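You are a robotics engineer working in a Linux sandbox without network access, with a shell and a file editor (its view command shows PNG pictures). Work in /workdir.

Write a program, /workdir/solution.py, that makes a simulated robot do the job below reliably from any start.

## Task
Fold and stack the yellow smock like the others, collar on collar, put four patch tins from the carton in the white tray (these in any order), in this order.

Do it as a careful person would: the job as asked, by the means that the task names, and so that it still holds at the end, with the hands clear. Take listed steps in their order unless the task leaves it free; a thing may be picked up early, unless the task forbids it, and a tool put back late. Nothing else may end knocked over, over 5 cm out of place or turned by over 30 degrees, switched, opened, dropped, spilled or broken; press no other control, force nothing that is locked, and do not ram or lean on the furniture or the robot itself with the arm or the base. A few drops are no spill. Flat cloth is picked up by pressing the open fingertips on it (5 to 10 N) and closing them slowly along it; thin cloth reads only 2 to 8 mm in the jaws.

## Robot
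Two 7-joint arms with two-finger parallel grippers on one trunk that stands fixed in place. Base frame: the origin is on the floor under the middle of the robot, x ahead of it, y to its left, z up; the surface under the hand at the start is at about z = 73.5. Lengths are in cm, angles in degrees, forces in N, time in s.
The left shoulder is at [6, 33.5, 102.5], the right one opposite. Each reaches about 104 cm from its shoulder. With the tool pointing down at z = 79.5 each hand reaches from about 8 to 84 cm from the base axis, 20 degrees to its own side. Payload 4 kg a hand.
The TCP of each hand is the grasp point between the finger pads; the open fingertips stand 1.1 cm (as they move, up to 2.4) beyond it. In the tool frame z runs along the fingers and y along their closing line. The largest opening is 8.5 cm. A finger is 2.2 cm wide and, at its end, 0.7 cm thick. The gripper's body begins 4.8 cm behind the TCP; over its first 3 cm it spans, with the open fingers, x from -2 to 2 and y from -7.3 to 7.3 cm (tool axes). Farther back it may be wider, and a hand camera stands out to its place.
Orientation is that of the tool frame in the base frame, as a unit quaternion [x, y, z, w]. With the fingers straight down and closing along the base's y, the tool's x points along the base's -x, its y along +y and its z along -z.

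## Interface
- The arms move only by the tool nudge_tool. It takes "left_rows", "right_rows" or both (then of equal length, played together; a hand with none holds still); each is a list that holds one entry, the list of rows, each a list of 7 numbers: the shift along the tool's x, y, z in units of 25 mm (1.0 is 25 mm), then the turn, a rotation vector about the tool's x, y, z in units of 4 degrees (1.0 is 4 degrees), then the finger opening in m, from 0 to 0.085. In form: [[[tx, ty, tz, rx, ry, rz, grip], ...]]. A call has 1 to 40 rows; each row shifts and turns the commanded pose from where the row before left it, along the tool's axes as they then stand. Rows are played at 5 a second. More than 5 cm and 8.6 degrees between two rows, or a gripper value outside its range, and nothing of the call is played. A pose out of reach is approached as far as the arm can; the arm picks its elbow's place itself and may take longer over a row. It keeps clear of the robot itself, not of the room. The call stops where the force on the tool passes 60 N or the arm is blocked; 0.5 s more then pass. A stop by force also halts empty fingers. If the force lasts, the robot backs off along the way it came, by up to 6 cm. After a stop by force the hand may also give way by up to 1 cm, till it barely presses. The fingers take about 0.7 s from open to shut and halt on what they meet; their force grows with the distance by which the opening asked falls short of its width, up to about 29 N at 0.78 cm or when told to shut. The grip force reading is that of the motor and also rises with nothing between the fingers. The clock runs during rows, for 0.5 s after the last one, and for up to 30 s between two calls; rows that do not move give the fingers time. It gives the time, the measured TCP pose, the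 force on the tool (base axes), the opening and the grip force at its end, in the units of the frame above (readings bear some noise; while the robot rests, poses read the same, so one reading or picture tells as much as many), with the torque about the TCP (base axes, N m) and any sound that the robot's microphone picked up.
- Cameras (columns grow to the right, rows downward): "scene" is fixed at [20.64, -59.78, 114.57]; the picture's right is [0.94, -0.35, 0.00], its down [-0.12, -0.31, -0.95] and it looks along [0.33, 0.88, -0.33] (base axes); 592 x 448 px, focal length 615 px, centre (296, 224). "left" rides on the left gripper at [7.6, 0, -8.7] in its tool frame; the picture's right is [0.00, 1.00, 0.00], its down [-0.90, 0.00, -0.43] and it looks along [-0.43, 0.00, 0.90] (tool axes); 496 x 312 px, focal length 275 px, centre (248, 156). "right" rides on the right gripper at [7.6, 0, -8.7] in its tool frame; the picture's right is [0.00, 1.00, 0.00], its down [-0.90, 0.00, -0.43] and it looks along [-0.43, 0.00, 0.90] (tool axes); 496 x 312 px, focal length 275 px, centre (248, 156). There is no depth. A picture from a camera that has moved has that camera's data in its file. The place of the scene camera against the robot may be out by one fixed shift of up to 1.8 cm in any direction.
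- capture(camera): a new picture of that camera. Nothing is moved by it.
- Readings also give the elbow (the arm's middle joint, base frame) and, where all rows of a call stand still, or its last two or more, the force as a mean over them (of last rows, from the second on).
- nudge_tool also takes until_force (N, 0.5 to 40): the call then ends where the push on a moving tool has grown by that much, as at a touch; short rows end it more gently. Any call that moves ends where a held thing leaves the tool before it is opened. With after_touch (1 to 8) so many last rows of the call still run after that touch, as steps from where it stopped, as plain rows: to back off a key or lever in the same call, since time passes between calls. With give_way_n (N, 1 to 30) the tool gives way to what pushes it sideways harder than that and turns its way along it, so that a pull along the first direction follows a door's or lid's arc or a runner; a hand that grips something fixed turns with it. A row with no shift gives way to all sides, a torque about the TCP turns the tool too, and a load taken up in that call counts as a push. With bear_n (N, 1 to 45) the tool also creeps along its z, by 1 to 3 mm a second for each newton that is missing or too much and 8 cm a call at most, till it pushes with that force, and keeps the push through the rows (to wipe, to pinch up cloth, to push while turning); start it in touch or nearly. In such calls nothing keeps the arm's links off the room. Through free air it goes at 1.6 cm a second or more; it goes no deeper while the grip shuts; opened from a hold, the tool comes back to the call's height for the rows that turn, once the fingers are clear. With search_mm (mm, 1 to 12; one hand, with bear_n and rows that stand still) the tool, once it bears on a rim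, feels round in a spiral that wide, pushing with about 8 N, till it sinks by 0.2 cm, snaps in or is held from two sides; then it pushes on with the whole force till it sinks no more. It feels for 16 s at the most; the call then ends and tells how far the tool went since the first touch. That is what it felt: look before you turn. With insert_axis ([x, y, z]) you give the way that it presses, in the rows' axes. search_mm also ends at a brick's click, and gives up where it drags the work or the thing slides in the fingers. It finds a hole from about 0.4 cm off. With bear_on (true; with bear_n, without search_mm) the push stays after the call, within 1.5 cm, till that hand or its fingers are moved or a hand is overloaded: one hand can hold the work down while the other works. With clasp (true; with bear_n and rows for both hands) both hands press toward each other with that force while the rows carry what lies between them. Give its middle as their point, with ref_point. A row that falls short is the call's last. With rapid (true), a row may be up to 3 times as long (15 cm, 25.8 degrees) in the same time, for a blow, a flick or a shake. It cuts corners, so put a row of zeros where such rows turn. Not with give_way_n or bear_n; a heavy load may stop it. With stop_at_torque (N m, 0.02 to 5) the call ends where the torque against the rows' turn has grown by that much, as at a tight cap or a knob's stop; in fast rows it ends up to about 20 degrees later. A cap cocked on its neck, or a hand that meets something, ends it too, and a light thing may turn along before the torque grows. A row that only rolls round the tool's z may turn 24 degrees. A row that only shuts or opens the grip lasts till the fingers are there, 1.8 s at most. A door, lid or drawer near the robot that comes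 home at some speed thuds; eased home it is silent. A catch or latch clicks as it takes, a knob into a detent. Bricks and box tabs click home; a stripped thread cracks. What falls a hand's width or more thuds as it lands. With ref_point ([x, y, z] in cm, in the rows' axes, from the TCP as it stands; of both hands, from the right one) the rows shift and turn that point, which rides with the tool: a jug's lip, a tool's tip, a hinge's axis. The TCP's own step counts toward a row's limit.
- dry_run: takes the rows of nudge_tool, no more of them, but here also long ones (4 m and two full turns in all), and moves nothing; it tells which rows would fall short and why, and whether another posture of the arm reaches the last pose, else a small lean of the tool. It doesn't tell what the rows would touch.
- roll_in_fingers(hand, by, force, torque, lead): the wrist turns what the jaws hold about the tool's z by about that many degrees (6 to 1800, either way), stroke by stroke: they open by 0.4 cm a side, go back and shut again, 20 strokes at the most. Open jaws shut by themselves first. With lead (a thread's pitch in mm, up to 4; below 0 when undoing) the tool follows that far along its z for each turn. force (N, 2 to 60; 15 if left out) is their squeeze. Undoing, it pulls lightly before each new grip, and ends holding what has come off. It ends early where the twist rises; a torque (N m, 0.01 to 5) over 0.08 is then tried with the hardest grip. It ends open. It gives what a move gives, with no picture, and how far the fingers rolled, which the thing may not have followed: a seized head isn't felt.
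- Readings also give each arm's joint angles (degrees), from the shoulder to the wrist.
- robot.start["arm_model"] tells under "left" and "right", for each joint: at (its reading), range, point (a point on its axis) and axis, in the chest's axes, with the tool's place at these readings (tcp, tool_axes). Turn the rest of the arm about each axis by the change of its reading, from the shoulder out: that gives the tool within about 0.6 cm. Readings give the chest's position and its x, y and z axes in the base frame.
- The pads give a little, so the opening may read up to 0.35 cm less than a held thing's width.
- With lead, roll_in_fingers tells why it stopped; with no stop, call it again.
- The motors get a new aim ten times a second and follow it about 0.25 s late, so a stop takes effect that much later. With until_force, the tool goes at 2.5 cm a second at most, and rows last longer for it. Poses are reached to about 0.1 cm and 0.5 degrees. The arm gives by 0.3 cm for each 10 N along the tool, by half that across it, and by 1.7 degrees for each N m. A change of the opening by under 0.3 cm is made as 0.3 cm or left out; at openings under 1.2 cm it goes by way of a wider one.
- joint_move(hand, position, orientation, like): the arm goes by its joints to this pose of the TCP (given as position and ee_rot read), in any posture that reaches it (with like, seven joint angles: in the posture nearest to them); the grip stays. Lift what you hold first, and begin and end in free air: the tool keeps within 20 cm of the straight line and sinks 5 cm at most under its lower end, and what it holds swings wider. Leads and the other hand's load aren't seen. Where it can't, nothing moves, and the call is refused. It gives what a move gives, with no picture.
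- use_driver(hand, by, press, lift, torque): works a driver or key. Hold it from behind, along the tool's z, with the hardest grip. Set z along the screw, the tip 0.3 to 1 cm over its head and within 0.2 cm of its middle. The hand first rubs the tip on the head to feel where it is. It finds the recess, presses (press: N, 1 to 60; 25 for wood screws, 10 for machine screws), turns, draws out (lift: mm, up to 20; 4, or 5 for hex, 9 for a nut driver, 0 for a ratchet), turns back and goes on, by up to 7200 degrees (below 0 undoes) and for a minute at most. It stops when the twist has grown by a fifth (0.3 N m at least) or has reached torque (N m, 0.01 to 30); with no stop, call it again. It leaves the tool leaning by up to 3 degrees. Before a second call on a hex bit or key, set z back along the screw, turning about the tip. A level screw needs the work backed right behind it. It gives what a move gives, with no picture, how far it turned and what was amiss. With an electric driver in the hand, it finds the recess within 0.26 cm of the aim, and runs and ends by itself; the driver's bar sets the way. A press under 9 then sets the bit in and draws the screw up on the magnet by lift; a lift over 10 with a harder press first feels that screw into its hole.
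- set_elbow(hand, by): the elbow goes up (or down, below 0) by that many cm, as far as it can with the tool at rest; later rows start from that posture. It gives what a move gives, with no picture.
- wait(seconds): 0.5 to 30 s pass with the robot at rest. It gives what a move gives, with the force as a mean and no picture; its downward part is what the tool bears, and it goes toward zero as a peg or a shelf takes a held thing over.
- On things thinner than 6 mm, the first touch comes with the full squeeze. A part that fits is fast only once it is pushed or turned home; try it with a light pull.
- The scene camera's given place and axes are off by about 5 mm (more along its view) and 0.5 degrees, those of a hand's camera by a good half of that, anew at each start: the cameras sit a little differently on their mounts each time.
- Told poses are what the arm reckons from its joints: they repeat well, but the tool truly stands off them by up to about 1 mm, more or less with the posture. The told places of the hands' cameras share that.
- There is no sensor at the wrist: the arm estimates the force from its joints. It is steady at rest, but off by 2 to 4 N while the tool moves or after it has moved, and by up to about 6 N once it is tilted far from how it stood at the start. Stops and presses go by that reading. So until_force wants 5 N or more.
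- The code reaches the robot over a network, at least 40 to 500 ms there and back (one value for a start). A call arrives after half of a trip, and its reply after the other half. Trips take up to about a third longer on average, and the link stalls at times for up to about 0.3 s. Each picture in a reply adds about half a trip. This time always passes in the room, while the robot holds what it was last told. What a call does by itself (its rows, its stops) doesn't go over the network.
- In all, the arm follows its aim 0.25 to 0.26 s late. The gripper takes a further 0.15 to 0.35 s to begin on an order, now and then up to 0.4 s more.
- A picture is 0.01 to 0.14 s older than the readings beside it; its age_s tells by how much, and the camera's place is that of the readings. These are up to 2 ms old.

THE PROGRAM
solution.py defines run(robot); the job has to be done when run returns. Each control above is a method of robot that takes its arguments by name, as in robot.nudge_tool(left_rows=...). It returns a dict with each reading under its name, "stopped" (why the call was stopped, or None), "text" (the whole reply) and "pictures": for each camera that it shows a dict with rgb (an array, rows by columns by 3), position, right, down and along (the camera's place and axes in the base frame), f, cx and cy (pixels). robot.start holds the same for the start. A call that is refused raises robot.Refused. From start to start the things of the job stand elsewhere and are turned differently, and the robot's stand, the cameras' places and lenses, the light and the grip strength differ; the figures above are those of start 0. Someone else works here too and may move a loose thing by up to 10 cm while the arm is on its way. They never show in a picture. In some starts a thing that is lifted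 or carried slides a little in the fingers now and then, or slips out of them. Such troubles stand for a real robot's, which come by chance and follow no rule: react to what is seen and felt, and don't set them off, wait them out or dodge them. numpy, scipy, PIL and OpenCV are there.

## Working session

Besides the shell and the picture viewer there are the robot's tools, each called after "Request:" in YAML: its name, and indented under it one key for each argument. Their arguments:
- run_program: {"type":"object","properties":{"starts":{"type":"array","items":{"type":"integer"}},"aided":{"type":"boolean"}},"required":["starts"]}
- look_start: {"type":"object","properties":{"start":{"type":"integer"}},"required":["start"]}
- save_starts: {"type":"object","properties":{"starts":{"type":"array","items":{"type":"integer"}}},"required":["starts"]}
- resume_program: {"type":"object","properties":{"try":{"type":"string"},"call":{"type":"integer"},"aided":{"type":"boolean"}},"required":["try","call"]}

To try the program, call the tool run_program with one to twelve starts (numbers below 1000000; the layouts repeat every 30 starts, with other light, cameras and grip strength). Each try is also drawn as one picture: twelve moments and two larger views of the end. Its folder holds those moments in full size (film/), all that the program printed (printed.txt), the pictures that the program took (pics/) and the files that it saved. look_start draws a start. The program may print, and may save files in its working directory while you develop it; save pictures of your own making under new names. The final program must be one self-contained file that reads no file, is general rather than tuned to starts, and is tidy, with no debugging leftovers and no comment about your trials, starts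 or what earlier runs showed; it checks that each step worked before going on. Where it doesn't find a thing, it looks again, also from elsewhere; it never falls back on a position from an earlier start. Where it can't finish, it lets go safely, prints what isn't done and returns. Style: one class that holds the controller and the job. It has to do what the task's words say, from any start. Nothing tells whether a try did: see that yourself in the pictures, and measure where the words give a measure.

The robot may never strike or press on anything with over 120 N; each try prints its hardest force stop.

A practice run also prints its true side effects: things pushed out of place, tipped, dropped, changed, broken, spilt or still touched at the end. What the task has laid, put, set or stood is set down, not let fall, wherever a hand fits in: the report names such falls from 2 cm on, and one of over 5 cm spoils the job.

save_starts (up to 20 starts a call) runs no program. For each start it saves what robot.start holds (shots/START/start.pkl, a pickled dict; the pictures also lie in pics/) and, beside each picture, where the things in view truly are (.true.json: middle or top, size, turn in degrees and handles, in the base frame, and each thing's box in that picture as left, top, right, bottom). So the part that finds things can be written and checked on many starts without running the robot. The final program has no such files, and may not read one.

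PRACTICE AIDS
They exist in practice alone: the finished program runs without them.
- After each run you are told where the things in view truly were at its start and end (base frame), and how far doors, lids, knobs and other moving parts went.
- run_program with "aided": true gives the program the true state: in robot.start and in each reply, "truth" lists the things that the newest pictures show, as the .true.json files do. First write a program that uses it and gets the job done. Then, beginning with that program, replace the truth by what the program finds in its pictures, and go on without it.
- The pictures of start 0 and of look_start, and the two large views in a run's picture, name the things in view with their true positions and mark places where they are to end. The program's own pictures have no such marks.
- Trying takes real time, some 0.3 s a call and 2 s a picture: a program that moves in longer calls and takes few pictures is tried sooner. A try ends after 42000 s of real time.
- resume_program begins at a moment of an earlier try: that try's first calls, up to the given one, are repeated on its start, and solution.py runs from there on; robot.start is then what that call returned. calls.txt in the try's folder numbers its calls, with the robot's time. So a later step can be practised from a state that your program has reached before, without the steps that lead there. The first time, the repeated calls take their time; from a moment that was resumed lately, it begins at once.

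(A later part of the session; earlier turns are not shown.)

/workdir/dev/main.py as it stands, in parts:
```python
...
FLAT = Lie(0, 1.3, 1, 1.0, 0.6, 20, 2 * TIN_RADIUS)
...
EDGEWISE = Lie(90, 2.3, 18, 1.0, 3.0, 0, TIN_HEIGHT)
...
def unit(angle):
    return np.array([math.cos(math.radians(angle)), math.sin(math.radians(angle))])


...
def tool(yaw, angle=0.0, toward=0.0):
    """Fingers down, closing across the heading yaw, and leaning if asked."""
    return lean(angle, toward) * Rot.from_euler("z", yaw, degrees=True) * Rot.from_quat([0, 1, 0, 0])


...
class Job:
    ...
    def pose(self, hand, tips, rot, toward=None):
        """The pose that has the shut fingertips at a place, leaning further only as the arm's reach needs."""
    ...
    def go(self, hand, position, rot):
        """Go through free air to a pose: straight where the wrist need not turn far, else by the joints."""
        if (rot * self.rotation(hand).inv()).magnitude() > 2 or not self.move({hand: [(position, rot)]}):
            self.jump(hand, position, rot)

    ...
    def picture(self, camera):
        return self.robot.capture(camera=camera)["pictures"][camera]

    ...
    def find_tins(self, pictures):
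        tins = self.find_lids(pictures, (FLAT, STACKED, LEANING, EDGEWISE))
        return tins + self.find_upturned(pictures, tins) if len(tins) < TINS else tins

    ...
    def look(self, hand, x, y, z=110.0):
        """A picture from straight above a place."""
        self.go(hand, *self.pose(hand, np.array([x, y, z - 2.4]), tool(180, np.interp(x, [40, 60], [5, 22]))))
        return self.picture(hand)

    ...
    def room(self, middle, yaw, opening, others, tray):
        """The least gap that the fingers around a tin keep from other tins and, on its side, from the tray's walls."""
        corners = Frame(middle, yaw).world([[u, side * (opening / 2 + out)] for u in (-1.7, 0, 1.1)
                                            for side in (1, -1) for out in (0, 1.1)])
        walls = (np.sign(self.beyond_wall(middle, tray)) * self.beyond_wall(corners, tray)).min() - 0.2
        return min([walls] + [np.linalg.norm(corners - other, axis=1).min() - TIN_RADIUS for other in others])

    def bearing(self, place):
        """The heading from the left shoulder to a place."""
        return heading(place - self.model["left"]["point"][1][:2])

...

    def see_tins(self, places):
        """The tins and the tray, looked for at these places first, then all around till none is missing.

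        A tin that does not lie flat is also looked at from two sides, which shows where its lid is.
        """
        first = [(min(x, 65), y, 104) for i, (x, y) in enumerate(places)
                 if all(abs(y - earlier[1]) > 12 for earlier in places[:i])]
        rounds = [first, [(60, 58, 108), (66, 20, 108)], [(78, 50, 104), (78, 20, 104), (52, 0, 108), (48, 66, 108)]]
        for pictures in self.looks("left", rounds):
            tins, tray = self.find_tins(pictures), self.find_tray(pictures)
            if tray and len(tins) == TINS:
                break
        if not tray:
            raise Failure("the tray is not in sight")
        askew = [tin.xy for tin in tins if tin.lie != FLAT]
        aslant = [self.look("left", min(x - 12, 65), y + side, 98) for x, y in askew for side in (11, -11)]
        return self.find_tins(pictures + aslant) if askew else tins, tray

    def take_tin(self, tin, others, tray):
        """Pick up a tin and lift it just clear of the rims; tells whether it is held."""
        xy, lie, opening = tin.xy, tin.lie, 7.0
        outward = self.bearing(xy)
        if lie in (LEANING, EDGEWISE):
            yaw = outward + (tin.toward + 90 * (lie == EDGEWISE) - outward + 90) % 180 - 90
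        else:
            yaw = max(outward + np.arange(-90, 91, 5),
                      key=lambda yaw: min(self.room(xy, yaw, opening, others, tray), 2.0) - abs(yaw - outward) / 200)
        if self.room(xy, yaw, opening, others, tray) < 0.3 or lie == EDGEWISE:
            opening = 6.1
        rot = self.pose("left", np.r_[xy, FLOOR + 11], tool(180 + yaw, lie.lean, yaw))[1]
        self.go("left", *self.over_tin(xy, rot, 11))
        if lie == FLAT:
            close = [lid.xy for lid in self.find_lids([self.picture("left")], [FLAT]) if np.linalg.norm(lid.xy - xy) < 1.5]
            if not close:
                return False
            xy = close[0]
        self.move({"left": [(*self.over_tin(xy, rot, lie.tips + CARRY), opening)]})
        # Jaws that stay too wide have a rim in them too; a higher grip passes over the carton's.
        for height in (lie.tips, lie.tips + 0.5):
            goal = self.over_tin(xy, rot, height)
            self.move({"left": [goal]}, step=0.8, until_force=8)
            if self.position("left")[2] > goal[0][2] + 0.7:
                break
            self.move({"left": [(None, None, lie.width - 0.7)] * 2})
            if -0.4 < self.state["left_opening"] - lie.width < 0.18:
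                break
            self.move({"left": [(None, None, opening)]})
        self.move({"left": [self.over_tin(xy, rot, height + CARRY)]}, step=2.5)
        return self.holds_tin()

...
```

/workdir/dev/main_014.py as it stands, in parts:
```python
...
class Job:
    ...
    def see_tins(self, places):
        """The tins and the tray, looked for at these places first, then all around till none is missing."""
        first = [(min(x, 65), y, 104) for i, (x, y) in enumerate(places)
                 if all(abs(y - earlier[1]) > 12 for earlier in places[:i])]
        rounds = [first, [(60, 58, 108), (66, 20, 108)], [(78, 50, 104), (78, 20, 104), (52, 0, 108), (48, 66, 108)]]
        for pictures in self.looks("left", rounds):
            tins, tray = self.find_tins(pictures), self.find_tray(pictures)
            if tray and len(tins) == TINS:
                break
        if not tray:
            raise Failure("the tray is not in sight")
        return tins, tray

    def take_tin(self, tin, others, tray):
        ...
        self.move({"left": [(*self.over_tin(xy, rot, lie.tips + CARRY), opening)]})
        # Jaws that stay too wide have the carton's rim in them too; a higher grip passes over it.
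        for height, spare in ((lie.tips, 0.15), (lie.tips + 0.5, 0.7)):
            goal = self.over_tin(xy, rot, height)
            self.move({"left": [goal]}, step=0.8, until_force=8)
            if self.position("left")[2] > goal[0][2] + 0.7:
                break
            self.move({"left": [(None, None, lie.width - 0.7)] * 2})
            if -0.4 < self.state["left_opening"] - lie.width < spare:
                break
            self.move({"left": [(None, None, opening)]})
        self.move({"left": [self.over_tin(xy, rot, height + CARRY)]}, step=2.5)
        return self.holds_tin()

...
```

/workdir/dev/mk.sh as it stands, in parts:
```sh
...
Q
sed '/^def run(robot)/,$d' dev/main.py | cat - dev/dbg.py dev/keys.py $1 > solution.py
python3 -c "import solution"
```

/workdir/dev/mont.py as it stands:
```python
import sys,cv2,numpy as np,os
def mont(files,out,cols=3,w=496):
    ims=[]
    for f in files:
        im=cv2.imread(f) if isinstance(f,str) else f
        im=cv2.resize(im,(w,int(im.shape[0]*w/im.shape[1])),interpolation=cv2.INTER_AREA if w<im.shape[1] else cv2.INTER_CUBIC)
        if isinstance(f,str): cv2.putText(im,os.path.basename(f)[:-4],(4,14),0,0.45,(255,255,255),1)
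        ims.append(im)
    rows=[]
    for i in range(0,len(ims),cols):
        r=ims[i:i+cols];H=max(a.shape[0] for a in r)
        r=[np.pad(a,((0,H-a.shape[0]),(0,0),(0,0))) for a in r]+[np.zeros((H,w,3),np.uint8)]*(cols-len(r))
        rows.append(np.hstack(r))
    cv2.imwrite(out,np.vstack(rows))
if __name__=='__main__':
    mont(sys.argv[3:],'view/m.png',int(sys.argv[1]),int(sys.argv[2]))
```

```bash
cd /workdir; python3 - <<'Q'
s=open('dev/main.py').read()
def rep(a,b):
    global s
    assert s.count(a)==1,(s.count(a),a)
    s=s.replace(a,b)
rep('''        """The tins and the tray, looked for at these places first, then all around till none is missing.

        A tin that does not lie flat is also looked at from two sides, which shows where its lid is.
        """
''','''        """The tins and the tray, looked for at these places first, then all around till none is missing."""
''')
rep('''        askew = [tin.xy for tin in tins if tin.lie != FLAT]
        aslant = [self.look("left", min(x - 12, 65), y + side, 98) for x, y in askew for side in (11, -11)]
        return self.find_tins(pictures + aslant) if askew else tins, tray
''','''        faces = [self.look_at_face(tin) for tin in tins if tin.lie.tilt]
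        return self.find_tins(pictures + faces) if faces else tins, tray
''')
rep('''    def see_tins(self, places):
''','''    def nearest_turn(self, tin, offset):
        """The heading at an offset from a tin's axis, or its opposite, whichever points away from the shoulder."""
        outward = self.bearing(tin.xy)
        return outward + (tin.toward + offset - outward + 90) % 180 - 90

    def look_at_face(self, tin):
        """A slanting picture of a tipped tin, which shows whether its lid or its bottom faces the robot."""
        axis = self.nearest_turn(tin, 0)
        self.go("left", *self.pose("left", np.r_[tin.xy - 16 * unit(axis), 91], tool(180 + self.nearest_turn(tin, 90), 15, axis)))
        return self.picture("left")

    def see_tins(self, places):
''')
rep('''            yaw = outward + (tin.toward + 90 * (lie == EDGEWISE) - outward + 90) % 180 - 90
''','''            yaw = self.nearest_turn(tin, 90 * (lie == EDGEWISE))
''')
rep('''        if self.room(xy, yaw, opening, others, tray) < 0.3 or lie == EDGEWISE:
            opening = 6.1
''','''        if self.room(xy, yaw, opening, others, tray) < 0.3 or lie == EDGEWISE:
            opening = 6.1
        clear = self.room(xy, yaw, opening, [], tray) > 0
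''')
rep('''        for height in (lie.tips, lie.tips + 0.5):
''','''        for height, spare in ((lie.tips, 0.15), (lie.tips + 0.5, 0.6 if clear else 0.15)):
''')
rep('''lie.width < 0.18:''','''lie.width < spare:''')
open('dev/main.py','w').write(s)
Q
cat dev/fake.py; cat dev/h5.py; cat dev/ends.py; cat dev/notes.sh
```

```text
# kinematic stand-in: follows rows exactly, tracks joints by IK, reports misses
import sys;sys.path[:0]=['/workdir','/workdir/dev']
import pickle,numpy as np
from scipy.spatial.transform import Rotation as Rot
from kin import Arm
class Fake:
    def __init__(s,n):
        s.start=pickle.load(open(f'/workdir/shots/{n}/start.pkl','rb')); s.st=dict(s.start); s.st.update(stopped=None,text='')
        s.arm={h:Arm(s.start['arm_model'][h],np.array(s.start['chest position'])) for h in('left','right')}
        s.notes=[];s.rows=0;s.minclear=99;s.tag=''
    def put(s,h,p,R,q=None):
        q,e=s.arm[h].ik(p,R,s.st[h+'_joint angles'] if q is None else q,margin=1)
        if e>0.3: s.notes.append((s.tag,h,np.round(p).tolist(),round(e,1),np.round(q).astype(int).tolist()))
        s.st[h+'_position']=list(p);s.st[h+'_ee_rot']=R.as_quat().tolist();s.st[h+'_joint angles']=q.tolist()
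    def joint_move(s,hand,position,orientation,like):
        s.put(hand,np.array(position),Rot.from_quat(orientation),like);return dict(s.st)
    def nudge_tool(s,left_rows=None,right_rows=None,**k):
        n=len((left_rows or right_rows)[0]);s.rows+=n
        for i in range(n):
            for h,r in(('left',left_rows),('right',right_rows)):
                if r:
                    w=np.array(r[0][i]);R=Rot.from_quat(s.st[h+'_ee_rot'])
                    s.put(h,s.st[h+'_position']+R.apply(w[:3]*2.5),R*Rot.from_rotvec(np.radians(w[3:6]*4)))
        return dict(s.st)
    def capture(s,camera): return {'pictures':s.start['pictures']}
A, B, C = {}, dict(SLACK=3), dict(SLACK=5)
VAR = {18: A, 7: A, 6: A, 9: A, 26: B, 2: B, 5: B, 11: B, 16: C, 13: C, 14: C, 19: C}
def run(robot):
    j = Dbg(robot)
    n = layout(robot)
    j.__dict__.update(VAR.get(n, {}))
    j.note("layout", n, VAR.get(n))
    j.run()
import cv2,glob,numpy as np,sys,json
sys.path.insert(0,'dev')
from mont import mont
run=sys.argv[1];A=[];B=[]
for s in sys.argv[2:]:
    d=f'runs/{run}_start{s}/pics/';sc=sorted(glob.glob(d+'*_scene.png'))[-1][-13:-10]
    l=[f for f in sorted(glob.glob(d+'*_left.png')) if f[-12:-9]<sc][-1];r=[f for f in sorted(glob.glob(d+'*_right.png')) if f[-13:-10]<sc][-1]
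    im=cv2.imread(l)[15:265,123:373].copy();cv2.putText(im,str(s),(4,14),0,.5,(255,255,255))
    b=cv2.resize(cv2.imread(r)[10:190,73:423],(250,128),interpolation=cv2.INTER_AREA)
    A.append(np.vstack([im,b]))
mont(A,'view/m.png',min(len(A),5 if len(A)>8 else 4),300)
#!/bin/bash
r=$1; shift
for s in "$@"; do echo "== $s"; grep -h NOTE /workdir/runs/${r}_start$s/log.txt | grep -v "tray\|rim\|down\|NOTE pile\|held \[" | sed 's/NOTE //; s/, /,/g; s/TRUE /T/; s/ fit / f/; s/\[\[/[/g; s/\]\]/]/g; s/\],\[/ /g; s/the commanded.*//' | cut -c1-200; done
```

```bash
cd /workdir; sed -n '/def nearest_turn/,/def let_go/p' dev/main.py; wc -l dev/main.py; awk 'length>125' dev/main.py | wc -l; ls runs | tail -3
```

```text
    def nearest_turn(self, tin, offset):
        """The heading at an offset from a tin's axis, or its opposite, whichever points away from the shoulder."""
        outward = self.bearing(tin.xy)
        return outward + (tin.toward + offset - outward + 90) % 180 - 90

    def look_at_face(self, tin):
        """A slanting picture of a tipped tin, which shows whether its lid or its bottom faces the robot."""
        axis = self.nearest_turn(tin, 0)
        self.go("left", *self.pose("left", np.r_[tin.xy - 16 * unit(axis), 91], tool(180 + self.nearest_turn(tin, 90), 15, axis)))
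        return self.picture("left")

    def see_tins(self, places):
        """The tins and the tray, looked for at these places first, then all around till none is missing."""
        first = [(min(x, 65), y, 104) for i, (x, y) in enumerate(places)
                 if all(abs(y - earlier[1]) > 12 for earlier in places[:i])]
        rounds = [first, [(60, 58, 108), (66, 20, 108)], [(78, 50, 104), (78, 20, 104), (52, 0, 108), (48, 66, 108)]]
        for pictures in self.looks("left", rounds):
            tins, tray = self.find_tins(pictures), self.find_tray(pictures)
            if tray and len(tins) == TINS:
                break
        if not tray:
            raise Failure("the tray is not in sight")
        faces = [self.look_at_face(tin) for tin in tins if tin.lie.tilt]
        return self.find_tins(pictures + faces) if faces else tins, tray

    def take_tin(self, tin, others, tray):
        """Pick up a tin and lift it just clear of the rims; tells whether it is held."""
        xy, lie, opening = tin.xy, tin.lie, 7.0
        outward = self.bearing(xy)
        if lie in (LEANING, EDGEWISE):
            yaw = self.nearest_turn(tin, 90 * (lie == EDGEWISE))
        else:
            yaw = max(outward + np.arange(-90, 91, 5),
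                      key=lambda yaw: min(self.room(xy, yaw, opening, others, tray), 2.0) - abs(yaw - outward) / 200)
        if self.room(xy, yaw, opening, others, tray) < 0.3 or lie == EDGEWISE:
            opening = 6.1
        clear = self.room(xy, yaw, opening, [], tray) > 0
        rot = self.pose("left", np.r_[xy, FLOOR + 11], tool(180 + yaw, lie.lean, yaw))[1]
        self.go("left", *self.over_tin(xy, rot, 11))
        if lie == FLAT:
            close = [lid.xy for lid in self.find_lids([self.picture("left")], [FLAT]) if np.linalg.norm(lid.xy - xy) < 1.5]
            if not close:
                return False
            xy = close[0]
        self.move({"left": [(*self.over_tin(xy, rot, lie.tips + CARRY), opening)]})
        # Jaws that stay too wide have a rim in them too; a higher grip passes over the carton's.
        for height, spare in ((lie.tips, 0.15), (lie.tips + 0.5, 0.6 if clear else 0.15)):
            goal = self.over_tin(xy, rot, height)
            self.move({"left": [goal]}, step=0.8, until_force=8)
            if self.position("left")[2] > goal[0][2] + 0.7:
                break
            self.move({"left": [(None, None, lie.width - 0.7)] * 2})
            if -0.4 < self.state["left_opening"] - lie.width < spare:
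                break
            self.move({"left": [(None, None, opening)]})
        self.move({"left": [self.over_tin(xy, rot, height + CARRY)]}, step=2.5)
        return self.holds_tin()

    def let_go(self):
903 dev/main.py
3
015_start116
015_start122
015_start127
```

```bash
cd /workdir; python3 - <<'Q'
s=open('dev/main.py').read()
a='''        self.go("left", *self.pose("left", np.r_[tin.xy - 16 * unit(axis), 91], tool(180 + self.nearest_turn(tin, 90), 15, axis)))
'''
assert a in s
s=s.replace(a,'''        rot = tool(180 + self.nearest_turn(tin, 90), 15, axis)
        self.go("left", *self.pose("left", np.r_[tin.xy - 16 * unit(axis), 91], rot))
''')
open('dev/main.py','w').write(s)
Q
cp dev/main.py solution.py; cp dev/main.py dev/main_016.py; python3 -c "import solution"
```

```text
(no output)
```

Request:
run_program:
  starts: [150,151,153,154,158,160,162,165,171,172,175,177]

```text
start 150: the program ran to its end; ended at 328 s after 137 calls; force stops 0; side effects: none; picture: runs/016_start150/film.png
truly, at the start (base frame, cm): yellow rain smock middle [51.0, -7.1, 73.9], its own corners (two of the hem, then the upper outer ends) [[26.1, 12.6, 74.2], [24.1, -23.1, 74.7], [61.8, -34.9, 74.5], [64.9, 19.4, 74.5]], the middle of its top edge [73.3, -8.3, 73.7], 100% lying open; patch tin middle [75.4, 35.1, 75.2], turned 61.0 degrees; white tray top [65.3, 57.9, 73.9], turned -90.0 degrees; patch tin middle [64.3, 30.1, 75.2], turned 84.0 degrees; patch tin middle [72.1, 26.9, 75.2], turned 38.0 degrees; patch tin middle [67.7, 38.3, 75.2], turned 107.0 degrees; folded rain smock middle [39.2, 44.9, 79.6], turned -97.0 degrees; folded rain smock middle [40.0, 45.5, 77.5], turned -96.0 degrees; folded rain smock middle [39.0,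 44.9, 75.6], turned -98.0 degrees; brown work board middle [39.4, 44.9, 74.0], turned -97.0 degrees; order tray middle [65.3, 57.9, 75.0], turned -90.0 degrees; carton middle [69.9, 32.6, 74.2], turned 68.0 degrees
truly, at the end (base frame, cm): yellow rain smock middle [38.0, 44.6, 81.9], its own corners (two of the hem, then the upper outer ends) [[49.3, 46.3, 81.6], [48.8, 37.6, 82.2], [42.1, 46.9, 82.3], [43.2, 40.9, 81.1]], the middle of its top edge [50.4, 42.8, 81.2], 30% lying open; patch tin middle [61.6, 60.5, 75.2], turned 89.0 degrees; white tray top [65.3, 57.8, 73.9], turned -90.0 degrees; patch tin middle [69.3, 60.7, 75.2], turned 42.0 degrees; patch tin middle [67.8, 53.5, 75.2], turned 149.0 degrees; patch tin middle [61.6, 53.7, 75.2], turned 36.0 degrees; carton middle [69.9, 32.5, 74.2], turned 68.0 degrees; folded rain smock middle [39.2, 44.9, 79.6], turned -97.0 degrees; smock tub middle [64.1, -50.4, 77.0], turned -88.0 degrees; folded rain smock middle [40.0, 45.5, 77.5], turned -96.0 degrees; folded rain smock middle [38.9, 44.9, 75.6], turned -98.0 degrees; brown work board middle [39.4, 44.9, 74.0], turned -97.0 degrees; order tray middle [65.3, 57.8, 75.0], turned -90.0 degrees

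start 151: the program ran to its end; ended at 276 s after 135 calls; force stops 0; side effects: none; picture: runs/016_start151/film.png
truly, at the start (base frame, cm): yellow rain smock middle [51.0, -12.0, 73.9], its own corners (two of the hem, then the upper outer ends) [[24.5, 5.3, 74.2], [25.6, -30.4, 74.7], [64.3, -38.7, 74.5], [62.4, 15.6, 74.5]], the middle of its top edge [73.4, -11.2, 73.7], 100% lying open; patch tin middle [68.9, 29.4, 75.2], turned -149.0 degrees; white tray top [74.0, 47.4, 73.9], turned -89.0 degrees; patch tin middle [71.9, 17.6, 75.2], turned -80.0 degrees; patch tin middle [64.6, 21.7, 75.2], turned -126.0 degrees; patch tin middle [76.2, 25.3, 75.2], turned -103.0 degrees; folded rain smock middle [35.8, 30.1, 79.6], turned -89.0 degrees; folded rain smock middle [36.0, 31.0, 77.5], turned -89.0 degrees; folded rain smock middle [35.6, 30.0, 75.6], turned -90.0 degrees; brown work board middle [36.0, 30.1, 74.0], turned -90.0 degrees; order tray middle [74.0, 47.4, 75.0], turned -89.0 degrees; carton middle [70.4, 23.5, 74.2], turned -119.0 degrees
truly, at the end (base frame, cm): yellow rain smock middle [35.4, 30.4, 81.9], its own corners (two of the hem, then the upper outer ends) [[46.9, 36.7, 81.9], [46.5, 25.5, 81.6], [41.7, 34.2, 82.4], [39.4, 26.9, 81.2]], the middle of its top edge [47.9, 31.1, 81.1], 29% lying open; patch tin middle [78.0, 50.4, 75.2], turned -159.0 degrees; white tray top [74.0, 47.4, 73.9], turned -89.0 degrees; patch tin middle [70.1, 50.5, 75.2], turned -115.0 degrees; patch tin middle [77.1, 43.7, 75.2], turned -75.0 degrees; patch tin middle [71.7, 44.1, 75.2], turned -104.0 degrees; carton middle [70.4, 23.4, 74.2], turned -119.0 degrees; folded rain smock middle [35.8, 30.1, 79.6], turned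 -89.0 degrees; smock tub middle [64.5, -53.4, 77.0], turned -91.0 degrees; folded rain smock middle [36.0, 31.0, 77.5], turned -89.0 degrees; folded rain smock middle [35.5, 30.0, 75.6], turned -90.0 degrees; brown work board middle [36.0, 30.1, 74.0], turned -90.0 degrees; order tray middle [74.0, 47.4, 75.0], turned -89.0 degrees

start 153: the program ran to its end; ended at 310 s after 138 calls; force stops 0; side effects: none; picture: runs/016_start153/film.png
truly, at the start (base frame, cm): yellow rain smock middle [49.2, -17.0, 73.9], its own corners (two of the hem, then the upper outer ends) [[74.5, -35.9, 74.2], [75.6, -0.2, 74.7], [37.6, 10.6, 74.5], [36.0, -43.8, 74.5]], the middle of its top edge [26.8, -16.3, 73.7], 100% lying open; patch tin middle [69.8, 25.7, 75.2], turned -10.0 degrees; white tray top [68.1, 46.0, 73.9], turned -77.0 degrees; patch tin middle [66.0, 18.2, 75.2], turned -56.0 degrees; patch tin middle [73.9, 14.3, 75.2], turned -33.0 degrees; patch tin middle [77.6, 21.8, 75.2], turned 13.0 degrees; folded rain smock middle [38.1, 25.5, 79.6], turned -89.0 degrees; folded rain smock middle [38.2, 26.6, 77.5], turned -88.0 degrees; folded rain smock middle [37.8, 25.5, 75.6], turned -90.0 degrees; brown work board middle [38.3, 25.6, 74.0], turned -89.0 degrees; order tray middle [68.1, 46.0, 75.0], turned -77.0 degrees; carton middle [71.8, 20.0, 74.2], turned -26.0 degrees
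truly, at the end (base frame, cm): yellow rain smock middle [36.7, 24.8, 82.1], its own corners (two of the hem, then the upper outer ends) [[46.9, 27.6, 81.0], [46.9, 20.2, 81.5], [43.7, 27.3, 82.1], [42.8, 23.7, 83.8]], the middle of its top edge [49.5, 24.2, 80.9], 30% lying open; patch tin middle [71.2, 50.5, 75.2], turned -16.0 degrees; white tray top [68.1, 46.0, 73.9], turned -77.0 degrees; patch tin middle [63.8, 48.9, 75.2], turned 3.0 degrees; patch tin middle [72.3, 43.8, 75.2], turned -41.0 degrees; patch tin middle [65.1, 42.2, 75.2], turned -16.0 degrees; carton middle [71.9, 20.1, 74.2], turned -26.0 degrees; folded rain smock middle [38.1, 25.5, 79.6], turned -89.0 degrees; folded rain smock middle [38.2, 26.6, 77.5], turned -88.0 degrees; folded rain smock middle [37.8, 25.5, 75.6], turned -90.0 degrees; brown work board middle [38.3, 25.6, 74.0], turned -89.0 degrees; smock tub middle [64.6, -58.3, 77.0], turned -93.0 degrees; order tray middle [68.1, 46.0, 75.0], turned -77.0 degrees

start 154: the program ran to its end; ended at 327 s after 134 calls; force stops 0; side effects: none; picture: runs/016_start154/film.png
truly, at the start (base frame, cm): yellow rain smock middle [49.2, -12.0, 73.9], its own corners (two of the hem, then the upper outer ends) [[74.8, -30.5, 74.2], [75.4, 5.2, 74.7], [37.2, 15.3, 74.5], [36.4, -39.0, 74.5]], the middle of its top edge [26.8, -11.7, 73.7], 100% lying open; patch tin middle [73.3, 15.8, 75.2], turned 169.0 degrees; white tray top [70.1, 51.1, 73.9], turned -76.0 degrees; patch tin middle [69.2, 27.3, 75.2], turned 146.0 degrees; patch tin middle [65.4, 19.8, 75.2], turned -168.0 degrees; patch tin middle [77.1, 23.3, 75.2], turned 123.0 degrees; folded rain smock middle [38.5, 32.9, 79.6], turned -89.0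 degrees; folded rain smock middle [38.7, 33.9, 77.5], turned -89.0 degrees; folded rain smock middle [38.3, 32.9, 75.6], turned -90.0 degrees; brown work board middle [38.7, 33.0, 74.0], turned -90.0 degrees; carton middle [71.3, 21.5, 74.2], turned 153.0 degrees
truly, at the end (base frame, cm): yellow rain smock middle [37.1, 33.0, 81.8], its own corners (two of the hem, then the upper outer ends) [[47.5, 37.3, 81.7], [47.8, 30.7, 81.6], [43.4, 37.3, 81.6], [41.3, 28.5, 82.3]], the middle of its top edge [49.7, 32.0, 80.9], 29% lying open; patch tin middle [73.2, 55.7, 75.2], turned 132.0 degrees; white tray top [70.1, 51.1, 73.9], turned -76.0 degrees; patch tin middle [65.4, 53.8, 75.2], turned 106.0 degrees; patch tin middle [74.7, 49.1, 75.2], turned -148.0 degrees; patch tin middle [67.1, 47.2, 75.2], turned -170.0 degrees; carton middle [71.3, 21.6, 74.2], turned 153.0 degrees; folded rain smock middle [38.5, 32.9, 79.6], turned -89.0 degrees; smock tub middle [64.2, -53.1, 77.0], turned -87.0 degrees; folded rain smock middle [38.7, 33.9, 77.5], turned -89.0 degrees; folded rain smock middle [38.2, 32.9, 75.6], turned -90.0 degrees; brown work board middle [38.7, 33.0, 74.0], turned -90.0 degrees

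start 158: the program ran to its end; ended at 342 s after 140 calls; force stops 0; side effects: none; picture: runs/016_start158/film.png
truly, at the start (base frame, cm): yellow rain smock middle [49.2, -22.0, 73.9], its own corners (two of the hem, then the upper outer ends) [[75.2, -40.1, 74.2], [75.0, -4.3, 74.7], [36.7, 5.1, 74.5], [36.9, -49.2, 74.5]], the middle of its top edge [26.8, -22.1, 73.7], 100% lying open; patch tin middle [68.2, 17.4, 75.2], turned 45.0 degrees; patch tin middle [72.2, 10.1, 75.2], turned -1.0 degrees; patch tin middle [75.9, 21.6, 75.2], turned 68.0 degrees; patch tin middle [79.9, 14.3, 75.2], turned 22.0 degrees; folded rain smock middle [38.3, 26.6, 79.6], turned -80.0 degrees; folded rain smock middle [38.1, 27.6, 77.5], turned -79.0 degrees; folded rain smock middle [38.1, 26.6, 75.6], turned -81.0 degrees; brown work board middle [38.5, 26.7, 74.0], turned -80.0 degrees; carton middle [74.0, 15.8, 74.2], turned 29.0 degrees; order tray middle [69.7, 43.7, 75.0], turned -87.0 degrees
truly, at the end (base frame, cm): yellow rain smock middle [37.7, 26.7, 81.9], its own corners (two of the hem, then the upper outer ends) [[47.0, 38.2, 82.0], [48.6, 25.2, 81.6], [41.9, 31.7, 81.1], [43.4, 25.3, 82.1]], the middle of its top edge [50.4, 28.4, 80.9], 30% lying open; patch tin middle [65.7, 46.9, 75.2], turned 77.0 degrees; white tray top [69.8, 43.7, 73.9], turned -87.0 degrees; patch tin middle [73.6, 47.2, 75.2], turned 58.0 degrees; patch tin middle [67.3, 40.2, 75.2], turned 5.0 degrees; patch tin middle [73.3, 40.9, 75.2], turned 57.0 degrees; carton middle [74.1, 15.9, 74.2], turned 29.0 degrees; folded rain smock middle [38.3, 26.6, 79.6], turned -80.0 degrees; folded rain smock middle [38.1, 27.6, 77.5], turned -79.0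 degrees; folded rain smock middle [38.0, 26.6, 75.6], turned -81.0 degrees; brown work board middle [38.5, 26.7, 74.0], turned -80.0 degrees; smock tub middle [66.2, -66.1, 77.0], turned -91.0 degrees

start 160: the program ran to its end; ended at 346 s after 139 calls; force stops 0; side effects: none; picture: runs/016_start160/film.png
truly, at the start (base frame, cm): yellow rain smock middle [51.0, -16.9, 73.9], its own corners (two of the hem, then the upper outer ends) [[23.8, -0.8, 74.2], [26.4, -36.4, 74.7], [65.3, -43.1, 74.5], [61.3, 11.1, 74.5]], the middle of its top edge [73.3, -15.3, 73.7], 100% lying open; patch tin middle [65.3, 17.8, 75.2], turned 75.0 degrees; white tray top [70.2, 49.8, 73.9], turned -101.0 degrees; patch tin middle [69.8, 25.3, 75.2], turned 98.0 degrees; patch tin middle [77.0, 21.1, 75.2], turned 52.0 degrees; patch tin middle [72.6, 13.5, 75.2], turned 29.0 degrees; folded rain smock middle [37.6, 31.4, 79.6], turned -94.0 degrees; folded rain smock middle [38.5, 32.0, 77.5], turned -93.0 degrees; order tray middle [70.2, 49.8, 75.0], turned -101.0 degrees; folded rain smock middle [37.4, 31.4, 75.6], turned -95.0 degrees; brown work board middle [37.8, 31.4, 74.0], turned -94.0 degrees; carton middle [71.2, 19.4, 74.2], turned 59.0 degrees
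truly, at the end (base frame, cm): yellow rain smock middle [37.6, 32.4, 82.1], its own corners (two of the hem, then the upper outer ends) [[49.1, 35.2, 81.9], [46.9, 24.7, 81.4], [43.6, 30.5, 83.3], [41.7, 29.0, 81.0]], the middle of its top edge [50.8, 32.1, 81.1], 31% lying open; patch tin middle [67.1, 54.5, 75.2], turned 75.0 degrees; white tray top [70.2, 49.8, 73.9], turned -101.0 degrees; patch tin middle [74.7, 52.6, 75.2], turned 27.0 degrees; patch tin middle [65.9, 47.8, 75.2], turned 74.0 degrees; patch tin middle [72.7, 46.6, 75.2], turned 70.0 degrees; carton middle [71.2, 19.5, 74.2], turned 59.0 degrees; folded rain smock middle [37.6, 31.4, 79.6], turned -94.0 degrees; folded rain smock middle [38.5, 32.0, 77.5], turned -93.0 degrees; smock tub middle [65.0, -60.0, 77.0], turned -90.0 degrees; folded rain smock middle [37.3, 31.4, 75.6], turned -95.0 degrees; brown work board middle [37.8, 31.4, 74.0], turned -94.0 degrees

start 162: the program ran to its end; ended at 334 s after 139 calls; force stops 0; side effects: none; picture: runs/016_start162/film.png
truly, at the start (base frame, cm): yellow rain smock middle [51.0, -22.0, 73.9], its own corners (two of the hem, then the upper outer ends) [[25.0, -3.9, 74.2], [25.1, -39.7, 74.7], [63.4, -49.1, 74.5], [63.3, 5.2, 74.5]], the middle of its top edge [73.4, -21.9, 73.7], 100% lying open; patch tin middle [71.3, 22.2, 75.2], turned 81.0 degrees; white tray top [71.1, 40.5, 73.9], turned -82.0 degrees; patch tin middle [76.9, 16.0, 75.2], turned 35.0 degrees; patch tin middle [70.3, 10.1, 75.2], turned 12.0 degrees; patch tin middle [64.7, 16.4, 75.2], turned 58.0 degrees; folded rain smock middle [38.0, 22.5, 79.6], turned -98.0 degrees; folded rain smock middle [38.8, 23.0, 77.5], turned -98.0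 degrees; folded rain smock middle [37.7, 22.5, 75.6], turned -99.0 degrees; brown work board middle [38.2, 22.5, 74.0], turned -98.0 degrees; order tray middle [71.1, 40.5, 75.0], turned -82.0 degrees; carton middle [70.8, 16.2, 74.2], turned 42.0 degrees
truly, at the end (base frame, cm): yellow rain smock middle [37.3, 22.7, 82.0], its own corners (two of the hem, then the upper outer ends) [[48.0, 24.2, 81.7], [47.6, 14.6, 81.6], [42.5, 26.2, 82.7], [43.4, 17.9, 81.6]], the middle of its top edge [49.4, 19.0, 81.1], 29% lying open; patch tin middle [74.6, 44.0, 75.2], turned 97.0 degrees; white tray top [71.1, 40.5, 73.9], turned -82.0 degrees; patch tin middle [66.9, 42.8, 75.2], turned 50.0 degrees; patch tin middle [74.6, 37.5, 75.2], turned 119.0 degrees; patch tin middle [69.1, 36.2, 75.2], turned 6.0 degrees; carton middle [70.8, 16.2, 74.2], turned 42.0 degrees; folded rain smock middle [38.0, 22.5, 79.6], turned -98.0 degrees; folded rain smock middle [38.8, 23.0, 77.5], turned -98.0 degrees; folded rain smock middle [37.7, 22.5, 75.6], turned -99.0 degrees; brown work board middle [38.2, 22.5, 74.0], turned -98.0 degrees; order tray middle [71.1, 40.5, 75.0], turned -82.0 degrees; smock tub middle [65.2, -64.6, 77.0], turned -86.0 degrees

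start 165: the program ran to its end; ended at 292 s after 139 calls; force stops 0; side effects: none; picture: runs/016_start165/film.png
truly, at the start (base frame, cm): yellow rain smock middle [51.0, -7.0, 73.9], its own corners (two of the hem, then the upper outer ends) [[24.7, 10.6, 74.2], [25.4, -25.1, 74.7], [63.9, -33.9, 74.5], [62.8, 20.5, 74.5]], the middle of its top edge [73.4, -6.5, 73.7], 100% lying open; patch tin middle [76.2, 22.4, 75.2], turned -34.0 degrees; white tray top [67.9, 54.8, 73.9], turned -103.0 degrees; patch tin middle [72.1, 33.8, 75.2], turned -11.0 degrees; patch tin middle [79.9, 29.9, 75.2], turned 12.0 degrees; patch tin middle [68.3, 26.3, 75.2], turned -57.0 degrees; folded rain smock middle [36.9, 38.9, 79.6], turned -97.0 degrees; folded rain smock middle [37.7, 39.5, 77.5], turned -96.0 degrees; folded rain smock middle [36.7, 39.0, 75.6], turned -98.0 degrees; brown work board middle [37.1, 39.0, 74.0], turned -97.0 degrees; order tray middle [67.9, 54.8, 75.0], turned -103.0 degrees; carton middle [74.1, 28.1, 74.2], turned -27.0 degrees
truly, at the end (base frame, cm): yellow rain smock middle [36.1, 39.3, 82.0], its own corners (two of the hem, then the upper outer ends) [[46.6, 42.1, 81.8], [46.1, 30.8, 81.6], [41.4, 42.2, 82.7], [42.8, 35.2, 81.2]], the middle of its top edge [48.9, 37.4, 80.6], 30% lying open; patch tin middle [64.8, 58.7, 75.2], turned -51.0 degrees; white tray top [67.9, 54.8, 73.9], turned -103.0 degrees; patch tin middle [72.4, 57.1, 75.2], turned -30.0 degrees; patch tin middle [68.9, 49.7, 75.2], turned 19.0 degrees; patch tin middle [63.2, 52.1, 75.2], turned -36.0 degrees; carton middle [74.1, 28.1, 74.2], turned -27.0 degrees; smock tub middle [64.2, -48.7, 77.0], turned -90.0 degrees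; folded rain smock middle [36.9, 38.9, 79.6], turned -97.0 degrees; folded rain smock middle [37.7, 39.5, 77.5], turned -96.0 degrees; folded rain smock middle [36.6, 39.0, 75.6], turned -98.0 degrees; brown work board middle [37.1, 39.0, 74.0], turned -97.0 degrees; order tray middle [67.9, 54.8, 75.0], turned -103.0 degrees

start 171: the program ran to its end; ended at 308 s after 138 calls; force stops 0; side effects: none; picture: runs/016_start171/film.png
truly, at the start (base frame, cm): yellow rain smock middle [49.2, -17.0, 73.9], its own corners (two of the hem, then the upper outer ends) [[75.0, -35.3, 74.2], [75.2, 0.4, 74.7], [36.9, 10.2, 74.5], [36.7, -44.1, 74.5]], the middle of its top edge [26.8, -16.9, 73.7], 100% lying open; patch tin middle [80.0, 16.9, 75.2], turned -112.0 degrees; patch tin middle [74.6, 10.0, 75.2], turned -89.0 degrees; patch tin middle [68.0, 15.2, 75.2], turned -135.0 degrees; patch tin middle [73.4, 22.1, 75.2], turned -158.0 degrees; folded rain smock middle [37.9, 28.6, 79.6], turned -86.0 degrees; folded rain smock middle [37.9, 29.8, 77.5], turned -85.0 degrees; folded rain smock middle [37.7, 28.6, 75.6], turned -87.0 degrees; brown work board middle [38.1, 28.7, 74.0], turned -86.0 degrees; carton middle [74.0, 16.0, 74.2], turned -128.0 degrees; order tray middle [69.3, 45.2, 75.0], turned -54.0 degrees
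truly, at the end (base frame, cm): yellow rain smock middle [37.0, 28.9, 81.9], its own corners (two of the hem, then the upper outer ends) [[48.5, 34.6, 82.0], [48.0, 27.0, 81.6], [42.8, 32.0, 81.1], [41.7, 24.7, 82.2]], the middle of its top edge [49.4, 29.7, 81.6], 29% lying open; patch tin middle [70.4, 50.7, 75.2], turned -133.0 degrees; white tray top [69.3, 45.2, 73.9], turned -54.0 degrees; patch tin middle [64.2, 46.1, 75.2], turned -87.0 degrees; patch tin middle [73.9, 44.8, 75.2], turned -94.0 degrees; patch tin middle [69.0, 41.2, 75.2], turned -69.0 degrees; carton middle [74.0, 16.1, 74.2], turned -128.0 degrees; folded rain smock middle [37.9, 28.6, 79.6], turned -86.0 degrees; folded rain smock middle [37.8, 29.8, 77.5], turned -85.0 degrees; smock tub middle [66.2, -58.7, 77.0], turned -93.0 degrees; folded rain smock middle [37.7, 28.6, 75.6], turned -87.0 degrees; brown work board middle [38.1, 28.7, 74.0], turned -86.0 degrees

start 172: the program ran to its end; ended at 324 s after 140 calls; force stops 0; side effects: none; picture: runs/016_start172/film.png
truly, at the start (base frame, cm): yellow rain smock middle [49.2, -12.0, 73.9], its own corners (two of the hem, then the upper outer ends) [[74.7, -30.7, 74.2], [75.5, 5.0, 74.7], [37.4, 15.4, 74.5], [36.2, -38.9, 74.5]], the middle of its top edge [26.8, -11.5, 73.7], 100% lying open; patch tin middle [67.1, 16.5, 75.2], turned -37.0 degrees; white tray top [72.9, 55.2, 73.9], turned -63.0 degrees; patch tin middle [68.1, 24.8, 75.2], turned 9.0 degrees; patch tin middle [76.8, 23.8, 75.2], turned 32.0 degrees; patch tin middle [75.8, 15.4, 75.2], turned -14.0 degrees; folded rain smock middle [38.8, 31.3, 79.6], turned -82.0 degrees; folded rain smock middle [38.6, 32.4, 77.5], turned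 -82.0 degrees; folded rain smock middle [38.5, 31.2, 75.6], turned -83.0 degrees; brown work board middle [38.9, 31.3, 74.0], turned -83.0 degrees; carton middle [71.9, 20.1, 74.2], turned -7.0 degrees; order tray middle [72.9, 55.2, 75.0], turned -63.0 degrees
truly, at the end (base frame, cm): yellow rain smock middle [38.7, 30.9, 81.7], its own corners (two of the hem, then the upper outer ends) [[47.8, 38.8, 81.5], [49.0, 29.8, 81.7], [45.7, 34.4, 81.2], [44.4, 40.0, 81.7]], the middle of its top edge [51.7, 29.5, 80.7], 34% lying open; patch tin middle [75.2, 59.9, 75.2], turned 75.0 degrees; patch tin middle [68.2, 56.4, 75.2], turned 104.0 degrees; patch tin middle [77.4, 53.1, 75.2], turned -44.0 degrees; patch tin middle [72.4, 50.9, 75.2], turned -12.0 degrees; carton middle [71.9, 20.1, 74.2], turned -7.0 degrees; folded rain smock middle [38.7, 31.3, 79.6], turned -82.0 degrees; folded rain smock middle [38.6, 32.4, 77.5], turned -82.0 degrees; smock tub middle [63.9, -53.6, 77.0], turned -92.0 degrees; folded rain smock middle [38.5, 31.2, 75.6], turned -83.0 degrees; brown work board middle [38.9, 31.3, 74.0], turned -83.0 degrees

start 175: the program ran to its end; ended at 276 s after 133 calls; force stops 0; side effects: none; picture: runs/016_start175/film.png
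truly, at the start (base frame, cm): yellow rain smock middle [51.0, -12.0, 73.9], its own corners (two of the hem, then the upper outer ends) [[25.2, 6.4, 74.2], [24.9, -29.4, 74.7], [63.2, -39.3, 74.5], [63.5, 15.1, 74.5]], the middle of its top edge [73.4, -12.2, 73.7], 100% lying open; patch tin middle [71.3, 29.6, 75.2], turned -138.0 degrees; white tray top [64.5, 50.3, 73.9], turned -100.0 degrees; patch tin middle [79.3, 27.0, 75.2], turned -92.0 degrees; patch tin middle [76.7, 18.6, 75.2], turned -69.0 degrees; patch tin middle [68.7, 21.2, 75.2], turned -115.0 degrees; folded rain smock middle [37.0, 25.8, 79.6], turned -83.0 degrees; folded rain smock middle [36.8, 27.0, 77.5], turned -83.0 degrees; folded rain smock middle [36.7, 25.8, 75.6], turned -84.0 degrees; brown work board middle [37.2, 25.9, 74.0], turned -83.0 degrees; order tray middle [64.5, 50.3, 75.0], turned -100.0 degrees
truly, at the end (base frame, cm): yellow rain smock middle [35.6, 25.6, 81.8], its own corners (two of the hem, then the upper outer ends) [[46.0, 30.4, 81.6], [48.6, 18.7, 81.7], [38.3, 31.7, 82.5], [41.2, 22.2, 81.1]], the middle of its top edge [48.0, 27.6, 81.0], 29% lying open; patch tin middle [61.4, 53.5, 75.2], turned -138.0 degrees; white tray top [64.5, 50.3, 73.9], turned -100.0 degrees; patch tin middle [69.0, 52.2, 75.2], turned -130.0 degrees; patch tin middle [61.7, 45.4, 75.2], turned -36.0 degrees; patch tin middle [67.4, 46.0, 75.2], turned -31.0 degrees; carton middle [74.0, 24.0, 74.2], turned -108.0 degrees; folded rain smock middle [37.0, 25.8, 79.6], turned -83.0 degrees; folded rain smock middle [36.8, 27.0, 77.5], turned -83.0 degrees; folded rain smock middle [36.7, 25.8, 75.6], turned -84.0 degrees; brown work board middle [37.2, 25.9, 74.0], turned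 -83.0 degrees; smock tub middle [65.7, -55.6, 77.0], turned -90.0 degrees; order tray middle [64.5, 50.3, 75.0], turned -100.0 degrees

start 177: the program ran to its end; ended at 374 s after 163 calls; force stops 0; side effects: none; picture: runs/016_start177/film.png
truly, at the start (base frame, cm): yellow rain smock middle [49.2, -12.0, 73.9], its own corners (two of the hem, then the upper outer ends) [[75.4, -29.8, 74.2], [74.8, 6.0, 74.7], [36.4, 14.9, 74.5], [37.2, -39.4, 74.5]], the middle of its top edge [26.8, -12.4, 73.7], 100% lying open; patch tin middle [76.5, 24.5, 75.2], turned 16.0 degrees; white tray top [68.3, 53.0, 73.9], turned -103.0 degrees; patch tin middle [65.1, 28.8, 75.2], turned 39.0 degrees; patch tin middle [73.2, 32.2, 75.2], turned 62.0 degrees; patch tin middle [68.4, 21.0, 75.2], turned -7.0 degrees; folded rain smock middle [39.6, 38.7, 79.6], turned -88.0 degrees; order tray middle [68.3, 53.0, 75.0], turned -103.0 degrees; folded rain smock middle [39.6, 39.9, 77.5], turned -87.0 degrees; folded rain smock middle [39.3, 38.7, 75.6], turned -89.0 degrees; brown work board middle [39.8, 38.8, 74.0], turned -88.0 degrees; carton middle [70.8, 26.6, 74.2], turned 23.0 degrees
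truly, at the end (base frame, cm): yellow rain smock middle [38.7, 39.3, 81.9], its own corners (two of the hem, then the upper outer ends) [[49.9, 44.8, 81.6], [48.6, 37.6, 81.7], [44.5, 42.3, 81.1], [43.8, 36.2, 82.2]], the middle of its top edge [51.4, 39.2, 80.9], 30% lying open; patch tin middle [65.2, 57.5, 75.2], turned 68.0 degrees; white tray top [68.3, 53.0, 73.9], turned -103.0 degrees; patch tin middle [72.6, 55.9, 75.2], turned 41.0 degrees; patch tin middle [64.2, 50.9, 75.2], turned 36.0 degrees; patch tin middle [70.7, 49.9, 75.2], turned 23.0 degrees; carton middle [70.7, 27.0, 74.2], turned 23.0 degrees; folded rain smock middle [39.6, 38.7, 79.6], turned -88.0 degrees; folded rain smock middle [39.6, 39.9, 77.5], turned -87.0 degrees; smock tub middle [64.5, -54.9, 77.0], turned -87.0 degrees; folded rain smock middle [39.3, 38.7, 75.6], turned -89.0 degrees; brown work board middle [39.8, 38.8, 74.0], turned -88.0 degrees; order tray middle [68.3, 53.0, 75.0], turned -103.0 degrees
```

```bash
cd /workdir; ls runs/016_start172 runs/016_start172/film; cat runs/016_start*/printed.txt; tail -60 runs/016_start172/calls.txt | head -30; ls runs/016_start172/pics | grep png | tr '\n' ' '
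```

```text
runs/016_start172:
calls.txt
film
film.png
pics
printed.txt
solution.py

runs/016_start172/film:
00_0s.png
01_26s.png
02_39s.png
03_63s.png
04_92s.png
05_114s.png
06_128s.png
07_163s.png
08_202s.png
09_244s.png
10_273s.png
11_324s.png
81 194.6 s nudge_tool
82 194.7 s capture
83 201.7 s nudge_tool
84 201.9 s capture
85 204.0 s nudge_tool
86 206.3 s nudge_tool
87 208.5 s nudge_tool
88 209.6 s nudge_tool
89 213.9 s nudge_tool
90 216.3 s nudge_tool
91 217.7 s nudge_tool
92 220.4 s nudge_tool
93 222.0 s nudge_tool
94 222.2 s capture
95 224.4 s nudge_tool
96 224.6 s capture
97 231.1 s nudge_tool
98 231.2 s capture
99 232.5 s nudge_tool
100 234.8 s nudge_tool
101 236.8 s nudge_tool
102 237.8 s nudge_tool
103 241.9 s nudge_tool
104 244.2 s nudge_tool
105 245.5 s nudge_tool
106 248.4 s nudge_tool
107 250.0 s nudge_tool
108 250.2 s capture
109 252.3 s nudge_tool
110 252.5 s capture
000_left.png 000_right.png 000_scene.png 007_right.png 009_right.png 011_left.png 014_left.png 016_left.png 019_left.png 021_left.png 023_left.png 028_left.png 029_right.png 045_right.png 047_right.png 051_left.png 052_right.png 066_right.png 068_right.png 070_left.png 074_left.png 075_right.png 090_left.png 092_left.png 094_left.png 097_left.png 099_left.png 101_left.png 103_left.png 106_left.png 117_left.png 119_left.png 122_left.png 133_left.png 135_left.png 138_left.png 149_left.png 151_left.png 154_left.png 165_left.png 167_left.png 
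```

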